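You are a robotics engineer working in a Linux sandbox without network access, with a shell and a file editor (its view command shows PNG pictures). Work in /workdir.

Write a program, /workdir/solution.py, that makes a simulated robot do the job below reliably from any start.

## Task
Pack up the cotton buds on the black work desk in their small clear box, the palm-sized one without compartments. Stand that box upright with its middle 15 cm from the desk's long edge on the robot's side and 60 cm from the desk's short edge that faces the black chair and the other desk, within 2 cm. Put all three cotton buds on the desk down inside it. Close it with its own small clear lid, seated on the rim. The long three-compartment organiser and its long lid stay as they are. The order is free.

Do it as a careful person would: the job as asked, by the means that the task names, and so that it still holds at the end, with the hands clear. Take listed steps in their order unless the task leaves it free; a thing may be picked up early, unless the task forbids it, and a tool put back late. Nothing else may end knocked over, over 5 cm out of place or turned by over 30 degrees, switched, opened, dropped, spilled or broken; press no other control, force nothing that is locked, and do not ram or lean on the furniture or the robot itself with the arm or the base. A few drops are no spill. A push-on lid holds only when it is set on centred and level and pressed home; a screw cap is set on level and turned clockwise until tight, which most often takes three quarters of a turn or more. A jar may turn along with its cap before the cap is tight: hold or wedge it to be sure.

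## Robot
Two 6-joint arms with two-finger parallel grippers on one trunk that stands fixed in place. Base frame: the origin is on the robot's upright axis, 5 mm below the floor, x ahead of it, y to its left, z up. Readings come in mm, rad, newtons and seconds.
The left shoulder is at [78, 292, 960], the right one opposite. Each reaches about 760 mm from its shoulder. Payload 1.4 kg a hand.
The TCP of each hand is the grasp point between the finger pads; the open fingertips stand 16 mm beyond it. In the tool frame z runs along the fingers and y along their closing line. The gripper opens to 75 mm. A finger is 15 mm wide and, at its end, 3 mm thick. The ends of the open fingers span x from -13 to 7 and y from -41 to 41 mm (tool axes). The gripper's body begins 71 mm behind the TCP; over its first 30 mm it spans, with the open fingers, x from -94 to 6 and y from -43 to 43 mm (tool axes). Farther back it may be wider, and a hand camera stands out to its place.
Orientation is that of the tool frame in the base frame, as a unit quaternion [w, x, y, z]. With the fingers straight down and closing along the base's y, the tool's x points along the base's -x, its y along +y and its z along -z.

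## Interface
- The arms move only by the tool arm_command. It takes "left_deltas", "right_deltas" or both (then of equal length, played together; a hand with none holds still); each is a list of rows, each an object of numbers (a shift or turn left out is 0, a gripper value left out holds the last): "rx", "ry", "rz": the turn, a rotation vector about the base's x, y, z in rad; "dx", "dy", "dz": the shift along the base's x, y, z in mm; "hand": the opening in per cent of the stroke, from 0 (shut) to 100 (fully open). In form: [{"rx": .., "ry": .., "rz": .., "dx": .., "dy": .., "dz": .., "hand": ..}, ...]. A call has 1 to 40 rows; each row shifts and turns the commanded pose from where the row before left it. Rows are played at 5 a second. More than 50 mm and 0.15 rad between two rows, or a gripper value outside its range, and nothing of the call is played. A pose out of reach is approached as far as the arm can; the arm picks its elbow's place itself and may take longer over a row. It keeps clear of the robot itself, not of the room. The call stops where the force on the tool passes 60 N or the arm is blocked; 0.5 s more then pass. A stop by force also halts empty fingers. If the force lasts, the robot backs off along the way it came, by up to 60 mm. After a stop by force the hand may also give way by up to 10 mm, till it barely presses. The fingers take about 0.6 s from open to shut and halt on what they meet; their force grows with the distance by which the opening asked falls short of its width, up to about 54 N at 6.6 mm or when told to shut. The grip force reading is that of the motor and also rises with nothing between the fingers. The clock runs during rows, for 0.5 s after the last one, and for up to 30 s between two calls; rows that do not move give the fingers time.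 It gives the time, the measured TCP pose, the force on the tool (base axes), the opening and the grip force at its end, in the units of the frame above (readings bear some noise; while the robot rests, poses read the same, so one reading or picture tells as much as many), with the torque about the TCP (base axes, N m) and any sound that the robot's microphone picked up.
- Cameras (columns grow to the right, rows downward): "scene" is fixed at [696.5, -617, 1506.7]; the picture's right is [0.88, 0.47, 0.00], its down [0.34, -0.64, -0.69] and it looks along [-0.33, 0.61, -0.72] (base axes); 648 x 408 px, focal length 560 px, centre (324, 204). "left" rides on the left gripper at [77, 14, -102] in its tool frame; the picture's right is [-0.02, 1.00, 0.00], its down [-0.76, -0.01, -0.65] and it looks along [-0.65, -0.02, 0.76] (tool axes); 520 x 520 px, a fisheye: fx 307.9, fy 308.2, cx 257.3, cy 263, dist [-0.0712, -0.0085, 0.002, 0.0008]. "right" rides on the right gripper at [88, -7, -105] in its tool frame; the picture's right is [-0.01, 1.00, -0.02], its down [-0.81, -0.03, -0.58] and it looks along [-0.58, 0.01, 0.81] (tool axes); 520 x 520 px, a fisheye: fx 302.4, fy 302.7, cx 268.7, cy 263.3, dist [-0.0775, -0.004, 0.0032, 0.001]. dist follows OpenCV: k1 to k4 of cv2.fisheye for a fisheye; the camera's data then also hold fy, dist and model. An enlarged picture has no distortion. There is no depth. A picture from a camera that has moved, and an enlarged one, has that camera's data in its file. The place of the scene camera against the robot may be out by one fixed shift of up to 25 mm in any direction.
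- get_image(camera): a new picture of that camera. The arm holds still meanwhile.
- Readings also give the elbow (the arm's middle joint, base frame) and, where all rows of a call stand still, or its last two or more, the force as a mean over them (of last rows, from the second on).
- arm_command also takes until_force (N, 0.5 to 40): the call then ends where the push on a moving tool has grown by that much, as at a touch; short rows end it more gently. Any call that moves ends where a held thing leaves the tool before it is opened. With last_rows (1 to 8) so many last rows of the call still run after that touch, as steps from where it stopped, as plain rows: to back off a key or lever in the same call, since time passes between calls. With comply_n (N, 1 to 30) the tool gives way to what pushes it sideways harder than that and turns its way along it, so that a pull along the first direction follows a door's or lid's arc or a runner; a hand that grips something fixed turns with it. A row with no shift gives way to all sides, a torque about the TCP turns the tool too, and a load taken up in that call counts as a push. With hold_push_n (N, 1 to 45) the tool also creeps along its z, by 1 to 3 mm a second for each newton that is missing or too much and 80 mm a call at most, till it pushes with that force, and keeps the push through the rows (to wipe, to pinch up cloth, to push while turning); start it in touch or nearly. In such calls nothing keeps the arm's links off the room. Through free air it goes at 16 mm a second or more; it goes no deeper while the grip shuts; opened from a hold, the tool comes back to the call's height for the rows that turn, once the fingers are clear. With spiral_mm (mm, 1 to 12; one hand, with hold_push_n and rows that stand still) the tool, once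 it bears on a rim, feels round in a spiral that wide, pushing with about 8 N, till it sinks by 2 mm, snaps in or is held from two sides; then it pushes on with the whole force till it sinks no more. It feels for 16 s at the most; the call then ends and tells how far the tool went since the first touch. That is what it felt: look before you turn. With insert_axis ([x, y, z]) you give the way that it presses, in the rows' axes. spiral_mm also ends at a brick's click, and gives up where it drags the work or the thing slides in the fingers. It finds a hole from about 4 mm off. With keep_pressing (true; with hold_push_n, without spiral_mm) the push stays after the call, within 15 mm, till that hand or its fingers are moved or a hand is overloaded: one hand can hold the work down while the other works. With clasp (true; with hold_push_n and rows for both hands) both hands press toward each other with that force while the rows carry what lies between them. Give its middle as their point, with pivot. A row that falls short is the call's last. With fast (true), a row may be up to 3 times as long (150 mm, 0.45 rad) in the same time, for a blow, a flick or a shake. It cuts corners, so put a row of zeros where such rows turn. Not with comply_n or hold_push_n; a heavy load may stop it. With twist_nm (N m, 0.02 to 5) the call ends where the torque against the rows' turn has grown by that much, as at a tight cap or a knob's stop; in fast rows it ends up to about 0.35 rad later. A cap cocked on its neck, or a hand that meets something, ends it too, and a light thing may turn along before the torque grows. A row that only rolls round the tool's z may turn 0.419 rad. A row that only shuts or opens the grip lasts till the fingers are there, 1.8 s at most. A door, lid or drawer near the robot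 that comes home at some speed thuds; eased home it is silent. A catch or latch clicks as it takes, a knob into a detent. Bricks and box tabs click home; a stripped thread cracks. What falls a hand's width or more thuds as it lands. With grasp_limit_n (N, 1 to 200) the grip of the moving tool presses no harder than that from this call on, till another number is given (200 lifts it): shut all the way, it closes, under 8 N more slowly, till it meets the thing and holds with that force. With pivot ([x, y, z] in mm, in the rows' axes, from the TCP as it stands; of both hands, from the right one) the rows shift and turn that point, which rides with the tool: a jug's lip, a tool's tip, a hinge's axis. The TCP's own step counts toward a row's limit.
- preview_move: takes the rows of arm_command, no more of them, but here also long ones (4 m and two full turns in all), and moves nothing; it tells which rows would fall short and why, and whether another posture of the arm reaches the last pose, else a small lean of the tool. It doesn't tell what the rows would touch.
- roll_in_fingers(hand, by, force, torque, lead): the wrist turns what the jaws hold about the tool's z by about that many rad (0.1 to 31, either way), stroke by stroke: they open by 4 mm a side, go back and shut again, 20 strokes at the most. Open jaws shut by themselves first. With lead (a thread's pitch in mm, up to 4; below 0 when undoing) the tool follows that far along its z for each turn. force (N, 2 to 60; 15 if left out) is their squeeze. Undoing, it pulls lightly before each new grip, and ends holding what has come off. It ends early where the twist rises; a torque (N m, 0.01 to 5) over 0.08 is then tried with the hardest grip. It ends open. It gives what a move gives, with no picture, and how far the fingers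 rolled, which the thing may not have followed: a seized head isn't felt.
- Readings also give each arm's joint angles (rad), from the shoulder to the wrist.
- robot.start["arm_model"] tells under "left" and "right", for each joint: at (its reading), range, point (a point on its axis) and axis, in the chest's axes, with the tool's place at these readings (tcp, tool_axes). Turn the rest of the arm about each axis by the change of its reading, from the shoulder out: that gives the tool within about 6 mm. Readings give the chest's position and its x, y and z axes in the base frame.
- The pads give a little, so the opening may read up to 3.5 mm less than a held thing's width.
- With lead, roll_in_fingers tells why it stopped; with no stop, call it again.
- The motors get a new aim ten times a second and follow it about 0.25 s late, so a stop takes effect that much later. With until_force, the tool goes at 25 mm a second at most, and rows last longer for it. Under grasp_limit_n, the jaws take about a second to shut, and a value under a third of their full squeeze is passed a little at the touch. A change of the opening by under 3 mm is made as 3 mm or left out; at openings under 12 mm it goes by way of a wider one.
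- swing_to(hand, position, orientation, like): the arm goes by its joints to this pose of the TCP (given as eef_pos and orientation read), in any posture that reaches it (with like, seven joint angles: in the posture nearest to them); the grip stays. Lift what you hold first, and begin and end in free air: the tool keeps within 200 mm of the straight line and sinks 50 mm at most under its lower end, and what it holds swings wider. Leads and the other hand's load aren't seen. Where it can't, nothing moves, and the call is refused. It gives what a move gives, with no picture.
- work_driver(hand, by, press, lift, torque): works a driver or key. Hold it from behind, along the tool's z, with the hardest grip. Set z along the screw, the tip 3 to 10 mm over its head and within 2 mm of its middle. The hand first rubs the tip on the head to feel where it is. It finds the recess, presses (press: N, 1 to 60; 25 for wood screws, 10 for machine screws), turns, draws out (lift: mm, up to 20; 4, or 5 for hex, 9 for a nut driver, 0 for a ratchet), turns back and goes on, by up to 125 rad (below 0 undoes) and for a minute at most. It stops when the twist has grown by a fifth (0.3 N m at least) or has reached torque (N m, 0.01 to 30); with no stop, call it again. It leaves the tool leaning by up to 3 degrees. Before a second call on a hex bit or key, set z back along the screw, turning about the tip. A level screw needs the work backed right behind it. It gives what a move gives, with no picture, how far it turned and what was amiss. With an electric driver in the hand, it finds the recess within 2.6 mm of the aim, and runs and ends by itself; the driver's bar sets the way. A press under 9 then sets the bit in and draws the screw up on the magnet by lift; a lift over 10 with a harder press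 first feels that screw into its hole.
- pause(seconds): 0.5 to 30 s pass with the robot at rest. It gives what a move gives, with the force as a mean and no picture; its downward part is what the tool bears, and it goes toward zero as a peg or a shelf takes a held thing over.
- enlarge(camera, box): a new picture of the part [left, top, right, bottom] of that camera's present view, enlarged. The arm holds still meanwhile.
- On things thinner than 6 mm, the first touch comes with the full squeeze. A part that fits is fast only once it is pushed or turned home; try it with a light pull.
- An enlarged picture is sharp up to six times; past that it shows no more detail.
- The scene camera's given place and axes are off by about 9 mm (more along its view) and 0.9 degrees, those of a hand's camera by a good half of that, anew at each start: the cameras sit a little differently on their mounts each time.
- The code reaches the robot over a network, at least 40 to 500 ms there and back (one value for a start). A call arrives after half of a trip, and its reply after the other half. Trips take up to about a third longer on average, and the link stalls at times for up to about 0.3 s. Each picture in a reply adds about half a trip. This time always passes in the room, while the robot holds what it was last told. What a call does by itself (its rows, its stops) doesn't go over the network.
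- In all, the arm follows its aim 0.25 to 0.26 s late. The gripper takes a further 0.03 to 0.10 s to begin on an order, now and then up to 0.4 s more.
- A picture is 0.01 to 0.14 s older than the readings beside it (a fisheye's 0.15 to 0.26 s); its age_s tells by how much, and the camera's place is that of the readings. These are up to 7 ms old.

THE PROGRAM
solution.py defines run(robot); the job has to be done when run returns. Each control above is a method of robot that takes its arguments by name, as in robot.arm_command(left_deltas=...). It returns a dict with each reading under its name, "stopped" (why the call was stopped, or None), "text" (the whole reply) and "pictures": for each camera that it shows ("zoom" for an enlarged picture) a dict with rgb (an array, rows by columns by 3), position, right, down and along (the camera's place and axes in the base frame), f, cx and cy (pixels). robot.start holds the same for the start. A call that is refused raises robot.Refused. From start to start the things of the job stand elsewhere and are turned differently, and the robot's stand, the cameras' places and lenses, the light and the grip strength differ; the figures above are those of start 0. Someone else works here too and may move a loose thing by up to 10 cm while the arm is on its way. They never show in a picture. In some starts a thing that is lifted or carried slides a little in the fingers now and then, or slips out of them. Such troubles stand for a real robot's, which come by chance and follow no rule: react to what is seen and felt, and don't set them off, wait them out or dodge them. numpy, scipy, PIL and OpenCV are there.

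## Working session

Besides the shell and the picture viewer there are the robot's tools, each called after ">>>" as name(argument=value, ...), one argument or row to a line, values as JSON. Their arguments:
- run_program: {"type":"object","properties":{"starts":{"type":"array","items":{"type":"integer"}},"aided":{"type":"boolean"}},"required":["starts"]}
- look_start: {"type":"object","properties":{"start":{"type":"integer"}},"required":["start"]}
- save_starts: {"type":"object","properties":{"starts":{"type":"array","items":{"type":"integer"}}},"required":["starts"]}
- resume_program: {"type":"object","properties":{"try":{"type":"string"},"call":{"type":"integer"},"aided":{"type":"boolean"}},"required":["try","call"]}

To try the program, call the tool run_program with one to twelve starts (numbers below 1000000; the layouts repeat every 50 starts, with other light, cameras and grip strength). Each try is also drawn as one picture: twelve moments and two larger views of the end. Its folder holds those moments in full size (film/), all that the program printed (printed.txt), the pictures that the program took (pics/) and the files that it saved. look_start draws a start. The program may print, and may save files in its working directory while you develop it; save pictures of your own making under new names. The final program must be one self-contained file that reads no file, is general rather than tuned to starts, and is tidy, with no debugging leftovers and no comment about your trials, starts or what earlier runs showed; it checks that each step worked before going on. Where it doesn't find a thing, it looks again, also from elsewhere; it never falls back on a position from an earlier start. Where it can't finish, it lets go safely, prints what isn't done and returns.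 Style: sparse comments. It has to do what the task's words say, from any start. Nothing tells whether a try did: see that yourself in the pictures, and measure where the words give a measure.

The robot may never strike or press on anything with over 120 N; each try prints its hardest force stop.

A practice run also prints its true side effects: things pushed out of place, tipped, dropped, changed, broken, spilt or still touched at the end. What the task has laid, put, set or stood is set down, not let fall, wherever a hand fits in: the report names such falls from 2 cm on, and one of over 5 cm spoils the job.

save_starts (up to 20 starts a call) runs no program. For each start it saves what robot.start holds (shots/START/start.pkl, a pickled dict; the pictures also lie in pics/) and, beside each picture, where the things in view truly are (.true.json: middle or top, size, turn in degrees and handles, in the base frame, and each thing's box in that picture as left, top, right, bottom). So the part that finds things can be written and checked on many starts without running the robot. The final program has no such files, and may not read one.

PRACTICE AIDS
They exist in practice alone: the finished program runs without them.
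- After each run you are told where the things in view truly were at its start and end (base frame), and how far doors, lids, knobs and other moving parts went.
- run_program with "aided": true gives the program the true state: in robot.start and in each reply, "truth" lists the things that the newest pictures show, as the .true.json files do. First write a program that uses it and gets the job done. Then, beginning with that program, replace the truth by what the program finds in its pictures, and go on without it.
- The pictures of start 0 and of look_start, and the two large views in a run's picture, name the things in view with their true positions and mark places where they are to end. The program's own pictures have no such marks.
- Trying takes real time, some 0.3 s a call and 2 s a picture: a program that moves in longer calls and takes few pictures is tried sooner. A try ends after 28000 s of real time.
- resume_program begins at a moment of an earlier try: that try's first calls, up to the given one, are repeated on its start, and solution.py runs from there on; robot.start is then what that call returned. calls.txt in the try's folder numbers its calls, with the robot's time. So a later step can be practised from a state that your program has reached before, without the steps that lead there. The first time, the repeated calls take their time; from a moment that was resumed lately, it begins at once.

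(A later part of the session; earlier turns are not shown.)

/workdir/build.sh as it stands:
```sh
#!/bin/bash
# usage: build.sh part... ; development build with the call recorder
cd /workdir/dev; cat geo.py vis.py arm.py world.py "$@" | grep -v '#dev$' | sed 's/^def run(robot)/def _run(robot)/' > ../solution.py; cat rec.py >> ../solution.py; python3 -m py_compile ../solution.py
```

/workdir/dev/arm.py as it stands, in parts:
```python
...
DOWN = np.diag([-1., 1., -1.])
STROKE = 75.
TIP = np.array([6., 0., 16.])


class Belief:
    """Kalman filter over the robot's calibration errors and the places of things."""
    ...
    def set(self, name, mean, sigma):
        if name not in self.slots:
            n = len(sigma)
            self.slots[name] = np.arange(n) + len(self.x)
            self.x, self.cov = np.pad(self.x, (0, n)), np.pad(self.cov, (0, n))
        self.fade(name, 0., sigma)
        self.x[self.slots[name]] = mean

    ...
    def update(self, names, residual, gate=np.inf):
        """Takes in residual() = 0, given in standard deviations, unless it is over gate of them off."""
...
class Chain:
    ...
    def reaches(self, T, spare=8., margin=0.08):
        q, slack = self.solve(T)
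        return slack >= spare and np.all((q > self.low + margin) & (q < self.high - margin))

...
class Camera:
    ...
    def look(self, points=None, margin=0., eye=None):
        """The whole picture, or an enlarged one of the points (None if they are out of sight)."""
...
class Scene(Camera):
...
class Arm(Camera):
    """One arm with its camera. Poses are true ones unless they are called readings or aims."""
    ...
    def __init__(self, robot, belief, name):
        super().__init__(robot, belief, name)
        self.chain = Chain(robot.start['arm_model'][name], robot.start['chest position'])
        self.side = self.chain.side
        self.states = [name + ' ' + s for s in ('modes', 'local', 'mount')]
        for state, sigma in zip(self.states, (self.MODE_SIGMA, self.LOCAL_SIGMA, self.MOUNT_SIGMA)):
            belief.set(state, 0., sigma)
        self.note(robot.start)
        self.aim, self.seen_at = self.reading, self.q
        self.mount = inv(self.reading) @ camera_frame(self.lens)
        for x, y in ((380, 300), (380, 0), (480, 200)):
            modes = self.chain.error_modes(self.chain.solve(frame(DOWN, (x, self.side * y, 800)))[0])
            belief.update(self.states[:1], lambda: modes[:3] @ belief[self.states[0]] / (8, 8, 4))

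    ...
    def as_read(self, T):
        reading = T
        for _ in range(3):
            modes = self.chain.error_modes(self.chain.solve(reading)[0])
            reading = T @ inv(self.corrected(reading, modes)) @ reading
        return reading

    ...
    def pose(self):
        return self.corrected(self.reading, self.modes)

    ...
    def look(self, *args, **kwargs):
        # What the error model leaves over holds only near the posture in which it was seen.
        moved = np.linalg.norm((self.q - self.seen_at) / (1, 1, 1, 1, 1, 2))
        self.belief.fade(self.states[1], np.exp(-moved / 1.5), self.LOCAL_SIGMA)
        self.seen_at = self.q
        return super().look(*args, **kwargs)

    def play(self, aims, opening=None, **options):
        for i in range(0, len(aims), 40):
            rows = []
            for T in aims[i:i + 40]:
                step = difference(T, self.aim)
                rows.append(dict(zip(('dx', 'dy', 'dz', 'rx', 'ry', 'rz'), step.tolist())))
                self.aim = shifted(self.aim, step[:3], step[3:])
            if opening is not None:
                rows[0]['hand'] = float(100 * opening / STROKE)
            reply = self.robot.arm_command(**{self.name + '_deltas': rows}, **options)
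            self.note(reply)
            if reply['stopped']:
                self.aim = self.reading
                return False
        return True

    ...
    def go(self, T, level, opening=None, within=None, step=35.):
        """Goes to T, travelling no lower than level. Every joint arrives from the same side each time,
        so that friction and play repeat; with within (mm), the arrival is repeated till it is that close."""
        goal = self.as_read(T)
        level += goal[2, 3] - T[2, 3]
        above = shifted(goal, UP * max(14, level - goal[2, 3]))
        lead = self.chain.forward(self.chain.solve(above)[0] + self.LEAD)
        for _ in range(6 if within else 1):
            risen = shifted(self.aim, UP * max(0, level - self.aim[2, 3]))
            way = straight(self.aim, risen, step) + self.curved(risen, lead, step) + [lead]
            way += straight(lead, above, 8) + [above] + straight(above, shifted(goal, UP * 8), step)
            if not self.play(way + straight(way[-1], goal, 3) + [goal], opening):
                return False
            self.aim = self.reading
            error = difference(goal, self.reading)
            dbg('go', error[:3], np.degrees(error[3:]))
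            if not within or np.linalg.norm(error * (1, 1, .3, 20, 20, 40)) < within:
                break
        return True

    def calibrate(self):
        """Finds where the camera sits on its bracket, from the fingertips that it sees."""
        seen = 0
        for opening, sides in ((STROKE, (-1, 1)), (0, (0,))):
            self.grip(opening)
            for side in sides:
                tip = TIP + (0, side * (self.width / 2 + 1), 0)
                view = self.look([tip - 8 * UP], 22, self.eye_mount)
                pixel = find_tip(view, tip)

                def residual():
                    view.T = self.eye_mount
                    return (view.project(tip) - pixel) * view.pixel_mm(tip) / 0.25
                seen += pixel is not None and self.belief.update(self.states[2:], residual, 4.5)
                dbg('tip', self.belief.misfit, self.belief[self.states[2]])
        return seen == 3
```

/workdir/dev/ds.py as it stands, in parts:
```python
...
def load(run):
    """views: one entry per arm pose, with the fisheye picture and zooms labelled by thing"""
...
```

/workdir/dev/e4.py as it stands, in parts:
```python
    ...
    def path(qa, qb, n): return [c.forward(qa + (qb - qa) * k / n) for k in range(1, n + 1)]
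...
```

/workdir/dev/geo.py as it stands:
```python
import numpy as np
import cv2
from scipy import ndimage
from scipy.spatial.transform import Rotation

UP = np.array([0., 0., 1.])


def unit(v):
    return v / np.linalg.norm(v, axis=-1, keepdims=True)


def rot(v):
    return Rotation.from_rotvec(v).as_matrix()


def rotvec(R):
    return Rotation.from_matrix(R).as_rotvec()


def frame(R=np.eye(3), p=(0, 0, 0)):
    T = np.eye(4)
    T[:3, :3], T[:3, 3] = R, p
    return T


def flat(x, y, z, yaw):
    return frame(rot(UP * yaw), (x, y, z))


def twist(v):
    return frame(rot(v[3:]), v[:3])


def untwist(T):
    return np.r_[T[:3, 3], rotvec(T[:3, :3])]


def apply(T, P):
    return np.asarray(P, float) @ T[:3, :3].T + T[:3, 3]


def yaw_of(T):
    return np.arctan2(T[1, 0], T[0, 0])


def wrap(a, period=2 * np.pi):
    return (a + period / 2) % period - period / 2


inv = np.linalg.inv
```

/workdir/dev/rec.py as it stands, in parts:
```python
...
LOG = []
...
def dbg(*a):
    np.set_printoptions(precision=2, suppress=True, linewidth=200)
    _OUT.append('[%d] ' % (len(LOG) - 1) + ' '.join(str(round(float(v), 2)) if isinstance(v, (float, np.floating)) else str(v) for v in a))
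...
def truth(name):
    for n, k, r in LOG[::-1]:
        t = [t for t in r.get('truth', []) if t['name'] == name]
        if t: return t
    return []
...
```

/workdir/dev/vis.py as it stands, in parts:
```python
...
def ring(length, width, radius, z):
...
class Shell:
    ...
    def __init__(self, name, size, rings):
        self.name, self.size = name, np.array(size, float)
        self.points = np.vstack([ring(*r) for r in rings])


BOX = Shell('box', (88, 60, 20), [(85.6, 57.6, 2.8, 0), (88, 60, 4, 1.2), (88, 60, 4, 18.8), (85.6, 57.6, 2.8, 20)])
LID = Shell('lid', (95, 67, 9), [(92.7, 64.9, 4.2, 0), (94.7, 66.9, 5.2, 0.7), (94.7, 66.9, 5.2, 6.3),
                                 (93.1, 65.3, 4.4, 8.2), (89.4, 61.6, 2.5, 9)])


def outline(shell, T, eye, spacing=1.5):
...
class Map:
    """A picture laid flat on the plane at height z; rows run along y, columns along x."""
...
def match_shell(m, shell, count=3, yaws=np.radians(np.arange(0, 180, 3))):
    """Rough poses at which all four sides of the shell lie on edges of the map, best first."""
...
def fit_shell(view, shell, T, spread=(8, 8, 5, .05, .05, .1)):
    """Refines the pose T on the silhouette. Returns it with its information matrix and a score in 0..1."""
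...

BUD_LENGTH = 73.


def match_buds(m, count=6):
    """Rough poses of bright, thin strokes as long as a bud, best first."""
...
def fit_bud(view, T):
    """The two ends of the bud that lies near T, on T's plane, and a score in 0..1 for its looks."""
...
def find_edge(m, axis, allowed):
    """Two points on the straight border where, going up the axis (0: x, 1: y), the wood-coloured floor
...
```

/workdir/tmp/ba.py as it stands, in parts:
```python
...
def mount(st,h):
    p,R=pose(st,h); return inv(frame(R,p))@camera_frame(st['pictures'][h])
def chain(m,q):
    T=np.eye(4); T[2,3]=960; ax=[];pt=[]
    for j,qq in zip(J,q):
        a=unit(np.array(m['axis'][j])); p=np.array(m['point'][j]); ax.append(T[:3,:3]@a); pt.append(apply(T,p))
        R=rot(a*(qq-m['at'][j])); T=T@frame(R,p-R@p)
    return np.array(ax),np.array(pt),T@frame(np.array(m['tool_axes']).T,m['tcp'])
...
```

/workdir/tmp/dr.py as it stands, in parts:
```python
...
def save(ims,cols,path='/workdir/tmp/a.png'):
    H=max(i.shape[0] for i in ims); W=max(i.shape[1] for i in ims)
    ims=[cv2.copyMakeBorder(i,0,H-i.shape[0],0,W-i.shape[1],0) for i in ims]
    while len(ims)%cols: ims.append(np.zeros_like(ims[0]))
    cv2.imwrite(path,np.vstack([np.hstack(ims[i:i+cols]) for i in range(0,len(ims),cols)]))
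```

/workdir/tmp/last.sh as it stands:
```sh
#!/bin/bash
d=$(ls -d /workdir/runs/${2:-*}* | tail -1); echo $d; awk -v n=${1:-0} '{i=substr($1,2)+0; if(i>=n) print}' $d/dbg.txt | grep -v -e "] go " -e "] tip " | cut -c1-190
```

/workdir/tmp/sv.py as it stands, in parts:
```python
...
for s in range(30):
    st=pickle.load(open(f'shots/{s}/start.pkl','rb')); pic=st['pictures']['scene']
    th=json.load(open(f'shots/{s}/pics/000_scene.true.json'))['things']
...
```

View /workdir/tmp/a.png

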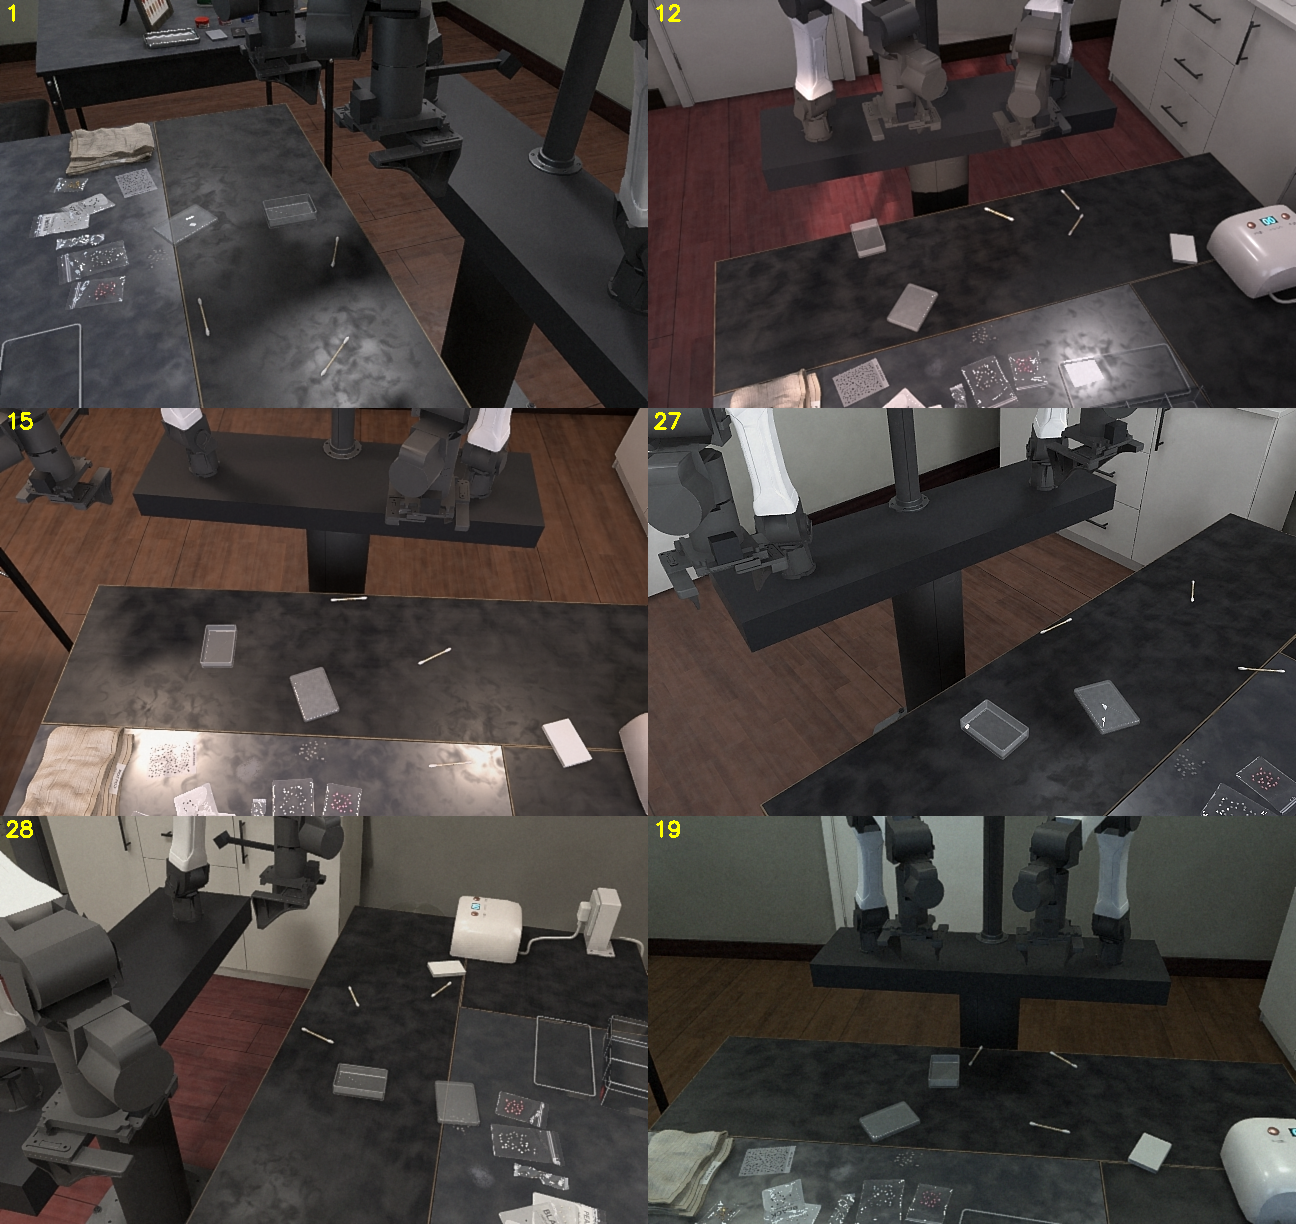

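```bash
cd /workdir && cp -r dev tmp/dev_old && python3 - <<'E'
import re
s=open('dev/arm.py').read()
s=s.replace("""        self.aim, self.seen_at = self.reading, self.q
""","""        self.aim, self.seen_at, self.parked = self.reading, self.q, False
""")
s=s.replace("""    def play(self, aims, opening=None, **options):
""","""    def reaches(self, T, spare=12.):
        return self.chain.reaches(self.as_read(T), spare)

    def distance(self, P):
        return np.linalg.norm(P[:2] - self.chain.base)

    def bearing(self, P):
        return np.arctan2(*(P[:2] - self.chain.base)[::-1])

    def facing(self, T):
        \"\"\"The same thing's pose with its x leading away from this arm.\"\"\"
        return T @ flat(0, 0, 0, np.pi * (T[:2, 0] @ (T[:2, 3] - self.chain.base) < 0))

    def leaning(self, P, tilt, roll):
        return rot(UP * self.bearing(P)) @ rot((0, -tilt, 0)) @ rot(UP * roll) @ DOWN

    def vantage(self, P, distance, roll):
        \"\"\"Pose from which the camera sees P from about that far, as steeply as the reach allows.\"\"\"
        for tilt, scale in product(np.arange(0, 0.95, 0.1), (1, 0.85, 1.2)):
            R = self.leaning(P, tilt, roll)
            T = frame(R, P - R @ (scale * distance * CLEAR_RAY + self.mount[:3, 3]))
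            if apply(T, [(6, -41, 16), (6, 41, 16)])[:, 2].min() > P[2] + 35 and self.reaches(T):
                return T
        return None

    def play(self, aims, opening=None, **options):
        self.parked = False
""")
s=s.replace("UP * max(14, level - goal[2, 3])","UP * max(20, level - goal[2, 3])")
s=s.replace("""TIP = np.array([6., 0., 16.])
""","""TIP = np.array([6., 0., 16.])
CLEAR_RAY = np.array([-0.26, 0., 0.966])
""")
s=s.replace("""    def calibrate(self):
""","""    def park(self):
        if not self.parked:
            self.parked = self.go(frame(DOWN, (250, self.side * 450, 1000)), 920, STROKE)

    def calibrate(self):
""")
open('dev/arm.py','w').write(s)
s=open('dev/geo.py').read()
s=s.replace("import numpy as np\n","from itertools import product\n\nimport numpy as np\n")
open('dev/geo.py','w').write(s)
s=open('dev/vis.py').read()
s=s.replace('''        self.points = np.vstack([ring(*r) for r in rings])
''','''        self.points = np.vstack([ring(*r) for r in rings])
        self.footprint = np.array(list(product(*np.linspace(-self.size[:2], self.size[:2], 7).T / 2, [0])))

    def gap(self, T, points):
        """Level distance from the shell at T to the nearest of the points."""
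        outside = abs(apply(inv(T), points)[:, :2]) - self.size[:2] / 2
        return np.linalg.norm(np.maximum(outside, 0), axis=1).min(initial=999)
''')
open('dev/vis.py','w').write(s)
E
cat > dev/world.py <<'E'
from arm import *  #dev


WORK_ZONE = np.array([(240., -480.), (800., 520.)])
LOOKOUTS = [(450, -250), (450, 0), (450, 250), (620, -150), (620, 100), (600, 330)]
ROLLS = (0., 1.4, -1.4)
GOAL = (150., 600., 0.)


class GiveUp(Exception):
    pass


class World:
    """What is known about the desk and the things on it, and how to look for them."""

    def __init__(self, robot):
        self.belief = Belief()
        self.belief.set('desk', 750., [15])
        self.belief.set('corner', (330, -550, 0), (100, 200, 0.1))
        self.arms = self.left, self.right = [Arm(robot, self.belief, name) for name in ('left', 'right')]
        self.scene = Scene(robot, self.belief)
        self.buds = []

    @property
    def desk(self):
        return self.belief['desk'][0]

    def place(self, name):
        x, y, yaw = self.belief[name]
        return flat(x, y, self.desk, yaw)

    def assume(self, shell, T, doubt=30.):
        self.belief.set(shell.name, (*T[:2, 3], yaw_of(T)), (doubt, doubt, doubt / 60))

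    def nearest(self, P):
        return min(self.arms, key=lambda arm: arm.distance(P))

    def move(self, arm, T, opening=None, within=None):
        """Moves an empty hand clear over all things, with the other arm out of the way."""
        (self.left if arm is self.right else self.right).park()
        far = np.linalg.norm(T[:2, 3] - arm.pose[:2, 3]) > 200
        return arm.go(T, self.desk + (130 if far else 65), opening, within)

    def peer(self, P, distance, roll=0., arm=None):
        """Brings a hand camera over P and returns its arm, or None if that is out of reach."""
        arm = arm or self.nearest(P)
        T = arm.vantage(np.array([P[0], P[1], self.desk]), distance, roll)
        return arm if T is not None and self.move(arm, T, STROKE) else None

    def lookouts(self, near=None):
        """Yields one camera after another, each set to see a part of the desk."""
        for roll in ROLLS[:2] if near is not None else ():
            if arm := self.peer(near, 320, roll):
                yield arm
        for arm in self.arms:
            arm.park()
        yield self.scene
        for roll, P in product(ROLLS, np.array(LOOKOUTS)):
            if arm := self.peer(P, 330, roll):
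                yield arm

    def chart(self, camera, z, step):
        view = camera.look()
        radius = 1000 if camera is self.scene else 330
        return Map(view, z, *np.clip([view.eye[:2] - radius, view.eye[:2] + radius], *WORK_ZONE), step)

    def take_in(self, camera, shell, view, T, info, gate=6.):
        """Corrects the belief with the pose T that was fitted in the view."""
        floor = np.diag(np.square([.25, .25, .4, .005, .005, .003]))
        root = np.linalg.cholesky(inv(inv(info + 1e-6 * np.eye(6)) + floor)).T
        back = inv(T) @ view.T
        return self.belief.update(camera.states + [shell.name, 'desk'],
                                  lambda: root @ untwist(back @ inv(camera.eye()) @ self.place(shell.name)), gate)

    def recognise(self, view, shell, T, reach):
        m = Map(view, self.desk, T[:2, 3] - 65 - reach, T[:2, 3] + 65 + reach, 2.)
        yaws = yaw_of(T) + np.radians(np.arange(-90, 90, 3) if reach > 20 else np.arange(-12, 13, 3))
        fits = [fit_shell(view, shell, S) for _, S in match_shell(m, shell, 2, yaws)]
        return max((fit_shell(view, shell, S) for S, _, _ in fits), key=lambda fit: fit[2], default=(T, None, 0.))

    def sight(self, camera, shell, reach=15., rival=None, view=None):
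        """Looks for the shell within reach (mm) of its believed place and corrects the belief."""
        T = self.place(shell.name)
        view = view or camera.look(apply(T, shell.points), reach + 6)
        if view is None:
            return False
        S, info, score = self.recognise(view, shell, T, reach)
        other = self.recognise(view, rival, S, 10)[2] if rival and score > 0.55 else 0  #dbg
        dbg('see', camera.name, shell.name, score, 'rival', other, untwist(inv(T) @ S) * (1, 1, 1, 57, 57, 57))
        if score < 0.55 or rival and self.recognise(view, rival, S, 10)[2] > score:
            return False
        if not self.take_in(camera, shell, view, S, info):
            dbg('moved', self.belief.misfit)
            self.assume(shell, S)
            if not self.take_in(camera, shell, view, S, info):
                return False
        dbg('   misfit', self.belief.misfit, 'err', err(self, shell))
        return True

    def find(self, shell, rival=None):
        """Searches the desk for the shell, which is not to be mistaken for its rival."""
        near = self.place(shell.name)[:3, 3] if shell.name in self.belief else None
        for camera in self.lookouts(near):
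            for score, T in match_shell(self.chart(camera, self.desk, 2.5), shell, 4):
                dbg('cand', camera.name, shell.name, score, T[:2, 3], np.degrees(yaw_of(T)))
                if score < 0.4 or rival and rival.name in self.belief and \
                        rival.gap(self.place(rival.name), [T[:3, 3]]) < 20:
                    continue
                self.assume(shell, T, 50)
                for roll in ROLLS[:2]:
                    if (arm := self.peer(T[:3, 3], 280, roll)) and self.sight(arm, shell, 55, rival):
                        return
        raise GiveUp(f'the {shell.name} was not found')

    def study(self, arm, shell):
        """Sees the shell from several sides, which also calibrates the arm."""
        views = zip((0., 1.2, -1.2, 0.), (260, 200, 200, 170), (50, 30, 30, 15))
        return sum(bool(self.peer(self.place(shell.name)[:3, 3], distance, roll, arm)) and self.sight(arm, shell, reach)
                   for roll, distance, reach in views) >= 2

    def sight_edge(self, arm, view, axis, P, reach):
        """Takes in the desk's long (axis 0) or short (1) edge, if it shows within reach of where it is expected."""
        m = Map(view, self.desk, P[:2] - 120 - reach, P[:2] + 120 + reach, 2.)
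        local = apply(inv(self.place('corner')), m.P)
        allowed = abs(local[..., axis]) < reach
        if axis:
            allowed &= abs(local[..., 0] - 120) < 110
        points = find_edge(m, axis, allowed)
        if points is None:
            dbg('no edge', axis)
            return False
        rays = (points - view.eye) @ view.T[:3, :3]

        def residual():
            eye = inv(self.place('corner')) @ arm.eye()
            d = rays @ eye[:3, :3].T
            return (eye[axis, 3] - d[:, axis] * eye[2, 3] / d[:, 2]) / 2
        ok = self.belief.update(arm.states + ['corner', 'desk'], residual, 5)
        dbg('edge', axis, ok, self.belief.misfit, 'goal err', err(self, None))
        return ok

    def measure_desk(self):
        """Finds the desk's corner on the chair's side, then its edges abreast of the goal."""
        arm = self.right
        for y, roll in product((-470, -580, -360), ROLLS):
            P = np.array([380., y])
            if self.peer(P, 330, roll, arm):
                view = arm.look()
                if self.sight_edge(arm, view, 0, P, 130) and self.sight_edge(arm, view, 1, P, 200):
                    break
        else:
            raise GiveUp("the desk's corner was not found")
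        for axis, spot in ((1, (GOAL[0], 0, 0)), (0, (0, GOAL[1] - 100, 0))):
            P = apply(self.place('corner'), spot)
            if not any(self.peer(P, 220, roll, arm) and self.sight_edge(arm, arm.look(), axis, P, 50) for roll in ROLLS):
                raise GiveUp("the desk's edges could not be measured")

    @property
    def goal(self):
        return apply(self.place('corner'), GOAL)

    def sight_bud(self, camera, T, reach):
        """Pose of the loose bud within reach (mm) of T, or None."""
        T = flat(*T[:2, 3], self.desk + 2, yaw_of(T))
        view = camera.look(apply(T, BUD_ENDS), reach + 22)
        if view is None:
            return None
        m = Map(view, T[2, 3], T[:2, 3] - 60 - reach, T[:2, 3] + 60 + reach, 1.5)
        guesses = sorted((S for _, S in match_buds(m, 3)), key=lambda S: np.linalg.norm(S - T))
        for S in guesses + [T]:
            ends, score = fit_bud(view, S)
            dbg('bud', camera.name, score, fit_bud.dbg if ends is not None else '', buderr(ends))
            if score > 0.3 and BOX.gap(self.place('box'), [ends.mean(axis=0)]) > 0:
                return flat(*ends.mean(axis=0), np.arctan2(*(ends[1] - ends[0])[1::-1]))
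        return None

    def find_buds(self, count, near=None):
        """Lists the buds that lie outside the box, searching till there are that many."""
        self.buds = []

        def is_new(T):
            return all(np.linalg.norm((T - B)[:2, 3]) > (40 if abs(T[:2, 0] @ B[:2, 0]) > 0.95 else 12) for B in self.buds)
        for camera in self.lookouts(near):
            if camera is self.scene:
                self.sight(camera, BOX, 55)
            for _, T in match_buds(self.chart(camera, self.desk + 2, 1.5)):
                if is_new(T) and BOX.gap(self.place('box'), [T[:3, 3]]) > 0:
                    T = self.sight_bud(camera, T, 8)
                    if T is not None and is_new(T):
                        self.buds.append(T)
                    if len(self.buds) == count:
                        return
E
python3 - <<'E'
s=open('/workdir/dev/vis.py').read()
s=s.replace("BUD_LENGTH = 73.\n","BUD_LENGTH = 73.\nBUD_ENDS = np.array([(-BUD_LENGTH / 2, 0, 0), (BUD_LENGTH / 2, 0, 0)])\n")
open('/workdir/dev/vis.py','w').write(s)
E
cat > dev/x.py <<'E'
NAMES = {'box': 'cotton bud box', 'lid': 'cotton bud box lid', 'closed box': 'cotton bud box lid'}
def tpose(name, k=0):
    t = truth(name)[k]
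    return flat(*t['centre'][:2], t['foot_top_z'][0], np.radians(t['yaw']))
def show(*names):
    for n in names or ('cotton bud box', 'cotton bud box lid'):
        for t in truth(n): dbg('TRUE', n[7:], t['centre'], t['yaw'], t['tilt'], t['foot_top_z'])
def true_goal():
    t = truth('work desk')[0]; a = np.radians(t['yaw']); u = np.array([np.cos(a), np.sin(a)]); v = np.array([-u[1], u[0]])
    return np.array(t['top'][:2]) + u * (t['size'][0] / 2 - 600) - v * (t['size'][1] / 2 - 150)
def err(w, shell):
    if not truth('work desk'): return ''
    if shell is None: return w.goal[:2] - true_goal()
    if not truth(NAMES[shell.name]): return ''
    T = tpose(NAMES[shell.name]); P = w.place(shell.name)
    return np.r_[(P - T)[:3, 3], np.degrees(wrap(yaw_of(P) - yaw_of(T), np.pi))]
def buderr(ends):
    if ends is None or not truth('cotton bud'): return ''
    return min((ends.mean(axis=0)[:2] - t['centre'][:2] for t in truth('cotton bud')), key=np.linalg.norm)
E
cat > dev/e13.py <<'E'
def run(robot):
    w = World(robot)
    for a in w.arms:
        a.go(frame(rot([0, -1.1, 0]) @ DOWN, (480, a.side * 330, 1100)), 950); dbg(a.calibrate()); a.park()
    w.find(BOX, LID)
    dbg('STUDY', w.study(w.nearest(w.place('box')[:3, 3]), BOX))
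    w.find(LID, BOX)
    w.measure_desk()
    w.find_buds(3)
    print('box', err(w, BOX).round(1), 'lid', err(w, LID).round(1), 'goal', err(w, None).round(1), [buderr(apply(T, BUD_ENDS)).round() for T in w.buds], len(LOG))
E
./build.sh x.py e13.py; python3 -c "
import pickle;st=pickle.load(open('shots/0/start.pkl','rb'));print(st['arm_model']['left']['range'])"
```

```text
[[-2.58309, 3.01942], [-1.53589, 2.05949], [0.0, 0.0], [0.03491, 3.05433], [-1.53589, 1.53589], [0.03491, 3.10669], [-2.05949, 2.05949]]
```

>>> run_program(
  starts=[1,12,15,25],
  aided=true,
)

```text
start 1: the program ran to its end; ended at 119 s after 52 calls; force stops 0; side effects: none; picture: runs/017_start1/film.png
truly, at the start (base frame, mm): cotton bud box middle [401.0, -124.0, 768.0], turned -3.0 degrees; work desk top [652.0, 47.0, 758.0], turned -91.0 degrees; cotton bud middle [428.0, 196.0, 760.0], turned -139.0 degrees; cotton bud middle [357.0, -3.0, 760.0], turned 64.0 degrees; cotton bud middle [586.0, 70.0, 760.0], turned 91.0 degrees; cotton bud box lid middle [582.0, -150.0, 763.0], turned 29.0 degrees; nail sticker sheet middle [658.0, -317.0, 759.0], its own corners [[635.0, -363.0, 758.0], [696.0, -352.0, 758.0], [681.0, -271.0, 758.0], [620.0, -283.0, 758.0]], 100% lying open; practice tile middle [559.0, 397.0, 763.0], turned -18.0 degrees
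truly, at the end (base frame, mm): cotton bud box middle [401.0, -124.0, 768.0], turned -3.0 degrees; work desk top [652.0, 47.0, 758.0], turned -91.0 degrees; cotton bud middle [428.0, 196.0, 760.0], turned -139.0 degrees; cotton bud middle [357.0, -3.0, 760.0], turned 64.0 degrees; cotton bud middle [586.0, 70.0, 760.0], turned 91.0 degrees; cotton bud box lid middle [582.0, -150.0, 763.0], turned 29.0 degrees; pink bead pouch middle [731.0, -30.0, 761.0]; silver stud pouch middle [737.0, -105.0, 761.0]; empty film wrapper middle [757.0, -164.0, 761.0], its own corners [[719.0, -150.0, 763.0], [719.0, -172.0, 758.0], [794.0, -178.0, 763.0], [796.0, -156.0, 759.0]], 87% lying open; practice tile middle [559.0, 397.0, 763.0], turned -18.0 degrees; clear box lid middle [800.0, 141.0, 764.0], turned -89.0 degrees
truly, parts that move: sixty second key slides from 0 (shut) to 2 (open) mm: -0 at the start, -0 to -0 on the way, -0 at the end; thirty second key slides from 0 (shut) to 2 (open) mm: -0 at the start, -0 to -0 on the way, -0 at the end
box [-1.7 -3.  -2.5 -0. ] lid [-0.1 -4.4 -2.5  0.2] goal [-1.9 -9.6] [array([ 9., 12.]), array([0., 8.]), array([  3., -22.])] 53

start 12: the program ran to its end; ended at 117 s after 47 calls; force stops 0; side effects: none; picture: runs/017_start12/film.png
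truly, at the start (base frame, mm): cotton bud box middle [336.0, -239.0, 760.0], turned 3.0 degrees; work desk top [650.0, 59.0, 750.0], turned -89.0 degrees; cotton bud middle [342.0, 238.0, 752.0], turned -171.0 degrees; cotton bud middle [339.0, 61.0, 752.0], turned 43.0 degrees; cotton bud middle [421.0, 217.0, 752.0], turned 132.0 degrees; cotton bud box lid middle [538.0, -183.0, 754.0], turned -39.0 degrees; practice tile middle [556.0, 407.0, 755.0], turned -26.0 degrees
truly, at the end (base frame, mm): cotton bud box middle [336.0, -239.0, 760.0], turned 3.0 degrees; work desk top [650.0, 59.0, 750.0], turned -89.0 degrees; cotton bud middle [342.0, 238.0, 752.0], turned -171.0 degrees; cotton bud middle [339.0, 61.0, 752.0], turned 43.0 degrees; cotton bud middle [421.0, 217.0, 752.0], turned 132.0 degrees; cotton bud box lid middle [538.0, -183.0, 754.0], turned -39.0 degrees; sixty second key middle [600.0, 513.0, 840.0], slid to -0.0 (shut 0.0, open 2.0); practice tile middle [556.0, 407.0, 755.0], turned -26.0 degrees; thirty second key middle [598.0, 597.0, 840.0], slid to -0.0 (shut 0.0, open 2.0); nail lamp middle [633.0, 555.0, 795.0], turned -89.0 degrees
truly, parts that move: sixty second key slides from 0 (shut) to 2 (open) mm: -0 at the start, -0 to -0 on the way, -0 at the end; thirty second key slides from 0 (shut) to 2 (open) mm: -0 at the start, -0 to -0 on the way, -0 at the end
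box [-1.4 -0.5 -1.3  0.9] lid [-1.3  0.5 -1.3  0.4] goal [-5.5 -3.3] [array([-6.,  1.]), array([-6.,  0.]), array([-3.,  0.])] 48

start 15: the program ran to its end; ended at 138 s after 59 calls; force stops 0; side effects: none; picture: runs/017_start15/film.png
truly, at the start (base frame, mm): cotton bud box middle [457.0, -186.0, 753.0], turned 7.0 degrees; work desk top [646.0, 149.0, 743.0], turned -86.0 degrees; cotton bud middle [426.0, 228.0, 745.0], turned -56.0 degrees; cotton bud middle [307.0, 52.0, 745.0], turned 101.0 degrees; cotton bud middle [634.0, 253.0, 745.0], turned 102.0 degrees; cotton bud box lid middle [533.0, 9.0, 748.0], turned 26.0 degrees
truly, at the end (base frame, mm): 
truly, parts that move: sixty second key slides from 0 (shut) to 2 (open) mm: -0 at the start, -0 to -0 on the way, -0 at the end; thirty second key slides from 0 (shut) to 2 (open) mm: -0 at the start, -0 to -0 on the way, -0 at the end
box [-0.9  0.3 -0.4  0.1] lid [ 1.8 -0.3 -0.4  0.3] goal [-1.8 -2.9] [array([-2.,  5.]), array([-2.,  3.]), array([0., 2.])] 60

start 25: the program crashed; ended at 846 s after 258 calls; force stops 0; side effects: none; picture: runs/017_start25/film.png
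truly, at the start (base frame, mm): cotton bud box middle [502.0, -128.0, 756.0], turned 1.0 degrees; work desk top [727.0, 146.0, 746.0], turned -87.0 degrees; cotton bud middle [378.0, 333.0, 748.0], turned -91.0 degrees; cotton bud middle [430.0, 154.0, 748.0], turned 67.0 degrees; cotton bud middle [645.0, 189.0, 748.0], turned 137.0 degrees; cotton bud box lid middle [704.0, 41.0, 750.0], turned 129.0 degrees; practice tile middle [631.0, 431.0, 751.0], turned -52.0 degrees
truly, at the end (base frame, mm): cotton bud box middle [502.0, -128.0, 756.0], turned 1.0 degrees; work desk top [727.0, 146.0, 746.0], turned -87.0 degrees; cotton bud middle [378.0, 333.0, 748.0], turned -91.0 degrees; cotton bud middle [430.0, 154.0, 748.0], turned 67.0 degrees; cotton bud middle [645.0, 189.0, 748.0], turned 137.0 degrees; cotton bud box lid middle [704.0, 41.0, 750.0], turned 129.0 degrees; practice tile middle [631.0, 431.0, 751.0], turned -52.0 degrees; sixty second key middle [662.0, 598.0, 836.0], slid to -0.0 (shut 0.0, open 2.0); nail lamp middle [694.0, 641.0, 790.0], turned -87.0 degrees; clear box lid middle [866.0, 250.0, 752.0], turned -84.0 degrees; nail lamp cord middle [839.0, 675.0, 754.0]; pink bead pouch middle [810.0, 74.0, 749.0]
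truly, parts that move: sixty second key slides from 0 (shut) to 2 (open) mm: -0 at the start, -0 to -0 on the way, -0 at the end; thirty second key slides from 0 (shut) to 2 (open) mm: -0 at the start, -0 to -0 on the way, -0 at the end
Traceback (most recent call last):
  File "solution.py", line 955, in run
    try: _run(Rec(robot, old))
         ~~~~^^^^^^^^^^^^^^^^^
  File "solution.py", line 910, in _run
    w.find(LID, BOX)
    ~~~~~~^^^^^^^^^^
  File "solution.py", line 805, in find
    raise GiveUp(f'the {shell.name} was not found')
<run_path>.GiveUp: the lid was not found
```

```bash
cd /workdir; tmp/last.sh 0 017_start1 | head -0; awk '{print}' runs/017_start1/dbg.txt | grep -v -e "] go " -e "] tip " | cut -c1-150; tmp/last.sh 0 017_start25 | grep -v cand | head -60 | cut -c1-130
```

```text
[6] True
[13] True
[15] cand scene box 0.91 [ 392.5 -171. ] 177.0
[17] see right box 0.79 rival 0.75 [-10.89 -53.98   5.47  -1.42   1.13  -1.49]
[17]    misfit 1.36 err [ 2.13  2.92 -3.29 -1.48]
[19] see right box 0.77 rival 0 [ 1.95 -1.8  -0.92 -0.67  0.66 -0.02]
[19]    misfit 1.47 err [-1.88  2.5  -4.13 -0.15]
[21] see right box 0.74 rival 0 [ 1.72  0.99  0.73  0.4   0.   -0.04]
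[21]    misfit 0.95 err [-3.03  2.63 -3.43  0.17]
[23] see right box 0.78 rival 0 [-2.18  1.08  0.29 -1.21  0.33  0.47]
[23]    misfit 1.67 err [-2.38  1.08 -3.23  0.4 ]
[25] see right box 0.84 rival 0 [ 0.19 -0.53  0.8  -0.11 -0.33 -0.14]
[25]    misfit 0.89 err [-2.15  1.33 -2.95  0.47]
[25] STUDY True
[27] cand scene lid 0.8 [ 392.5 -171. ] 177.0
[27] cand scene lid 0.73 [ 582.5 -191. ] 27.0
[29] see right lid 0.74 rival 0.6 [19.43 37.98 -0.39  0.65 -0.43  2.71]
[29]    misfit 1.27 err [-0.17  0.66 -3.07  0.69]
[31] edge 0 True 0.47 goal err [-2.38  6.22]
[31] edge 1 True 0.68 goal err [-4.6  -5.33]
[33] edge 1 True 0.47 goal err [-3.93 -6.2 ]
[35] edge 0 True 0.54 goal err [-3.69 -6.23]
[37] see scene box 0.66 rival 0 [ 5.11 44.4  -4.94 -1.84 -0.25 -0.88]
[37]    misfit 4.0 err [-1.72 -2.96 -2.54 -0.01]
[39] bud scene 0.88 (np.float64(79.25), np.float32(2.6518342), np.float32(0.1993496), np.float32(75.292206)) [ 8.51 11.66]
[40] bud scene 0.9 (np.float64(79.0), np.float32(2.7363167), np.float32(0.20390666), np.float32(69.63868)) [0.08 8.41]
[41] bud scene 0.0  
[41] bud scene 0.0  
[41] bud scene 0.0  
[42] bud scene 0.0  
[42] bud scene 0.0  
[42] bud scene 0.0  
[42] bud scene 0.0  
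[43] bud scene 0.0  
[43] bud scene 0.0  
[43] bud scene 0.0  
[44] bud scene 0.0  
[44] bud scene 0.0  
[47] bud right 0.0  
[47] bud right 0.0  
[47] bud right 0.0  
[48] bud right 0.0  
[48] bud right 0.0  
[48] bud right 0.0  
[52] bud left 1.0 (np.float64(71.75), np.float32(2.4881537), np.float32(0.19201429), np.float32(90.65908)) [  2.87 -21.74]
/workdir/runs/017_start25
[6] True
[13] True
[17] see left box 0.65 rival 0.55 [-38.4  -15.47   6.8   -3.45  -0.21   1.96]
[17]    misfit 1.85 err [208.79 152.8    4.41 -51.8 ]
[19] see left box 0.61 rival 0 [ 0.77 -2.12 -1.32 -0.34  1.03 -0.3 ]
[19]    misfit 2.22 err [209.15 157.24   2.61 -50.31]
[21] see left box 0.69 rival 0 [ 3.44 -0.45  1.35  1.6   5.03 -2.79]
[21] moved 8.15
[23] see left box 0.62 rival 0 [11.21  3.62 10.3   0.87 -4.4   1.94]
[23] moved 7.72
[25] see left box 0.51 rival 0 [-22.64  -5.19  -4.76  -1.05   1.34   1.95]
[25] STUDY False
[29] see right lid 0.61 rival 0.85 [43.9  -2.49 -4.93  0.98 -0.55  2.47]
[31] see right lid 0.52 rival 0 [40.33 -2.98 -2.4   0.35  2.12  2.74]
[34] see left lid 0.35 rival 0 [ -8.28 -21.07   0.65  -0.89  -2.66 -86.93]
[36] see left lid 0.36 rival 0 [  1.3  -16.56  -2.68  -0.79  -2.8  -86.72]
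[38] see left lid 0.34 rival 0 [ 57.42 -36.18  -0.52  -0.43  -3.15 -86.76]
[40] see left lid 0.4 rival 0 [ 66.79 -28.45  -4.01  -1.27  -0.72 -85.65]
[45] see right lid 0.61 rival 0.86 [ 5.93  0.65 -3.49  0.76  0.39  2.97]
[47] see right lid 0.81 rival 0.83 [ -0.94   1.61 -14.08  -2.05   1.16   2.42]
[49] see right lid 0.61 rival 0.85 [20.15  0.24 -1.97  0.69  1.89  2.55]
[51] see right lid 0.83 rival 0.86 [ 14.42   2.57 -16.23  -1.31   1.16   2.43]
[53] see right lid 0.41 rival 0 [ -9.58 -57.03   0.12   1.47   0.03  -1.65]
[55] see right lid 0.48 rival 0 [ 6.53 10.06  8.07 -2.01 -3.13 -1.05]
[57] see right lid 0.4 rival 0 [ -9.21 -67.75   4.31   2.78  -0.34   1.32]
[59] see right lid 0.24 rival 0 [47.3   2.33  1.12  1.08 -0.35 -4.44]
[63] see right lid 0.61 rival 0.87 [ 2.11 -2.6  -4.25  0.94  0.09  2.72]
[65] see right lid 0.82 rival 0.82 [ -4.83   2.43 -12.32  -2.7    1.31   2.45]
[67] see right lid 0.61 rival 0.87 [18.1  -3.34 -1.13  1.93  1.95  2.97]
[69] see right lid 0.83 rival 0.86 [ 11.68   3.45 -16.23  -1.63   1.15   2.5 ]
[71] see right lid 0.41 rival 0 [  2.14  19.25  -2.78   1.09  -1.26 -87.47]
[73] see right lid 0.39 rival 0 [ 2.29  5.78 -3.34 -0.3   0.47  1.71]
[78] see left lid 0.37 rival 0 [ 11.63 -13.19  -2.36   0.01   2.77  -0.77]
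[80] see left lid 0.37 rival 0 [ 17.19 -17.81  -1.68   1.58   2.04  -0.14]
[82] see left lid 0.34 rival 0 [-28.32 -53.24   2.18  -1.11   0.65   4.84]
[84] see left lid 0.29 rival 0 [-24.52  47.11   1.13   1.05   0.08 -85.86]
[86] see left lid 0.24 rival 0 [ 68.65 -12.54  -0.81   1.19   0.71 -80.24]
[88] see left lid 0.36 rival 0 [ -1.18 -18.54   2.1    0.25  -0.28   4.57]
[90] see left lid 0.25 rival 0 [-59.9   34.56   3.53   0.02   1.26  -4.98]
[92] see left lid 0.38 rival 0 [-55.15  17.97   1.23  -1.38   0.6  -84.91]
[97] see right lid 0.6 rival 0.85 [ 0.31 -0.17 -0.85  1.49  1.88  0.18]
[99] see right lid 0.82 rival 0.83 [ -4.25   5.61 -11.53  -1.66   1.07  -0.61]
[101] see right lid 0.38 rival 0 [-15.49   3.48   5.31  -1.99   1.67   0.5 ]
[103] see right lid 0.47 rival 0 [-17.45  -2.95  10.51  -0.55  -0.99  13.09]
[109] see right lid 0.73 rival 0.86 [-12.11  36.24 -10.26  -2.74  -4.1   -1.51]
[111] see right lid 0.75 rival 0.79 [-21.34  37.28  -8.3    2.99  -0.09  -1.12]
[116] see left lid 0.36 rival 0 [23.99 11.01 -2.04 -1.71  2.55 79.87]
[118] see left lid 0.37 rival 0 [26.97 15.2  -1.02 -1.29  2.   79.98]
[120] see left lid 0.36 rival 0 [ 0.3   3.   -2.87  0.19  3.39 11.12]
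[122] see left lid 0.38 rival 0 [-12.55   3.73   1.54   0.46   0.08  12.7 ]
[127] see right lid 0.61 rival 0.86 [ 9.68 -5.91 -4.79  1.28  0.44  2.68]
[129] see right lid 0.82 rival 0.83 [  1.73  -0.23 -15.    -2.32   1.15   2.52]
[131] see right lid 0.38 rival 0 [-41.98  -6.62   4.38  -5.93   1.25  -4.97]
[133] see right lid 0.48 rival 0 [-16.29 -11.12  11.52  -0.36  -0.83   7.12]
[135] see right lid 0.61 rival 0.84 [27.89 -1.73 -2.39  0.56  1.23  2.49]
[137] see right lid 0.83 rival 0.85 [ 22.61   0.74 -16.32  -1.62   0.97   2.49]
[139] see right lid 0.4 rival 0 [-21.76 -74.47   7.58  -0.84   0.2   -0.99]
[141] see right lid 0.43 rival 0 [-6.84 56.04  2.61  1.07  0.61 -1.56]
[145] see right lid 0.61 rival 0.86 [ 3.46  3.1  -2.73  0.84  0.54  2.91]
```

```bash
cd /workdir && grep cand runs/017_start25/dbg.txt | head -12; python3 - <<'E'
import pickle,cv2,numpy as np
ims=[]
for r,ix in (('017_start25',(15,17,21,23,29,47)),('017_start1',(17,29)),('017_start12',(17,))):
    L=pickle.load(open(f'runs/{r}/log.pkl','rb'))
    for i in ix:
        im=list(L[i][2]['pictures'].values())[0]['rgb'][:,:,::-1]; k=430/max(im.shape); im=cv2.resize(im,None,fx=k,fy=k,interpolation=cv2.INTER_AREA); cv2.putText(im,f'{r[4:]} {i}',(3,14),0,.5,(0,255,255),1); ims.append(im)
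import sys; sys.path.insert(0,'tmp'); from dr import save; save(ims,3)
E
```

```text
[15] cand scene box 0.98 [682.5  47.5] 126.0
[27] cand scene lid 0.97 [677.5  47.5] 129.0
[27] cand scene lid 0.94 [ 460.  -122.5] 0.0
[31] cand scene lid 0.47 [625.  457.5] 36.0
[36] cand scene lid 0.46 [587.5 427.5] 36.0
[43] cand right lid 0.92 [ 497.5 -122.5] 0.0
[47] cand right lid 0.53 [ 482.5 -122.5] 0.0
[51] cand right lid 0.45 [ 360.  -302.5] 96.0
[55] cand right lid 0.43 [ 347.5 -302.5] 93.0
[61] cand right lid 0.91 [ 502.5  -123.58] 0.0
[65] cand right lid 0.51 [ 485.   -123.58] 0.0
[69] cand right lid 0.49 [342.5  -23.58] 93.0
```

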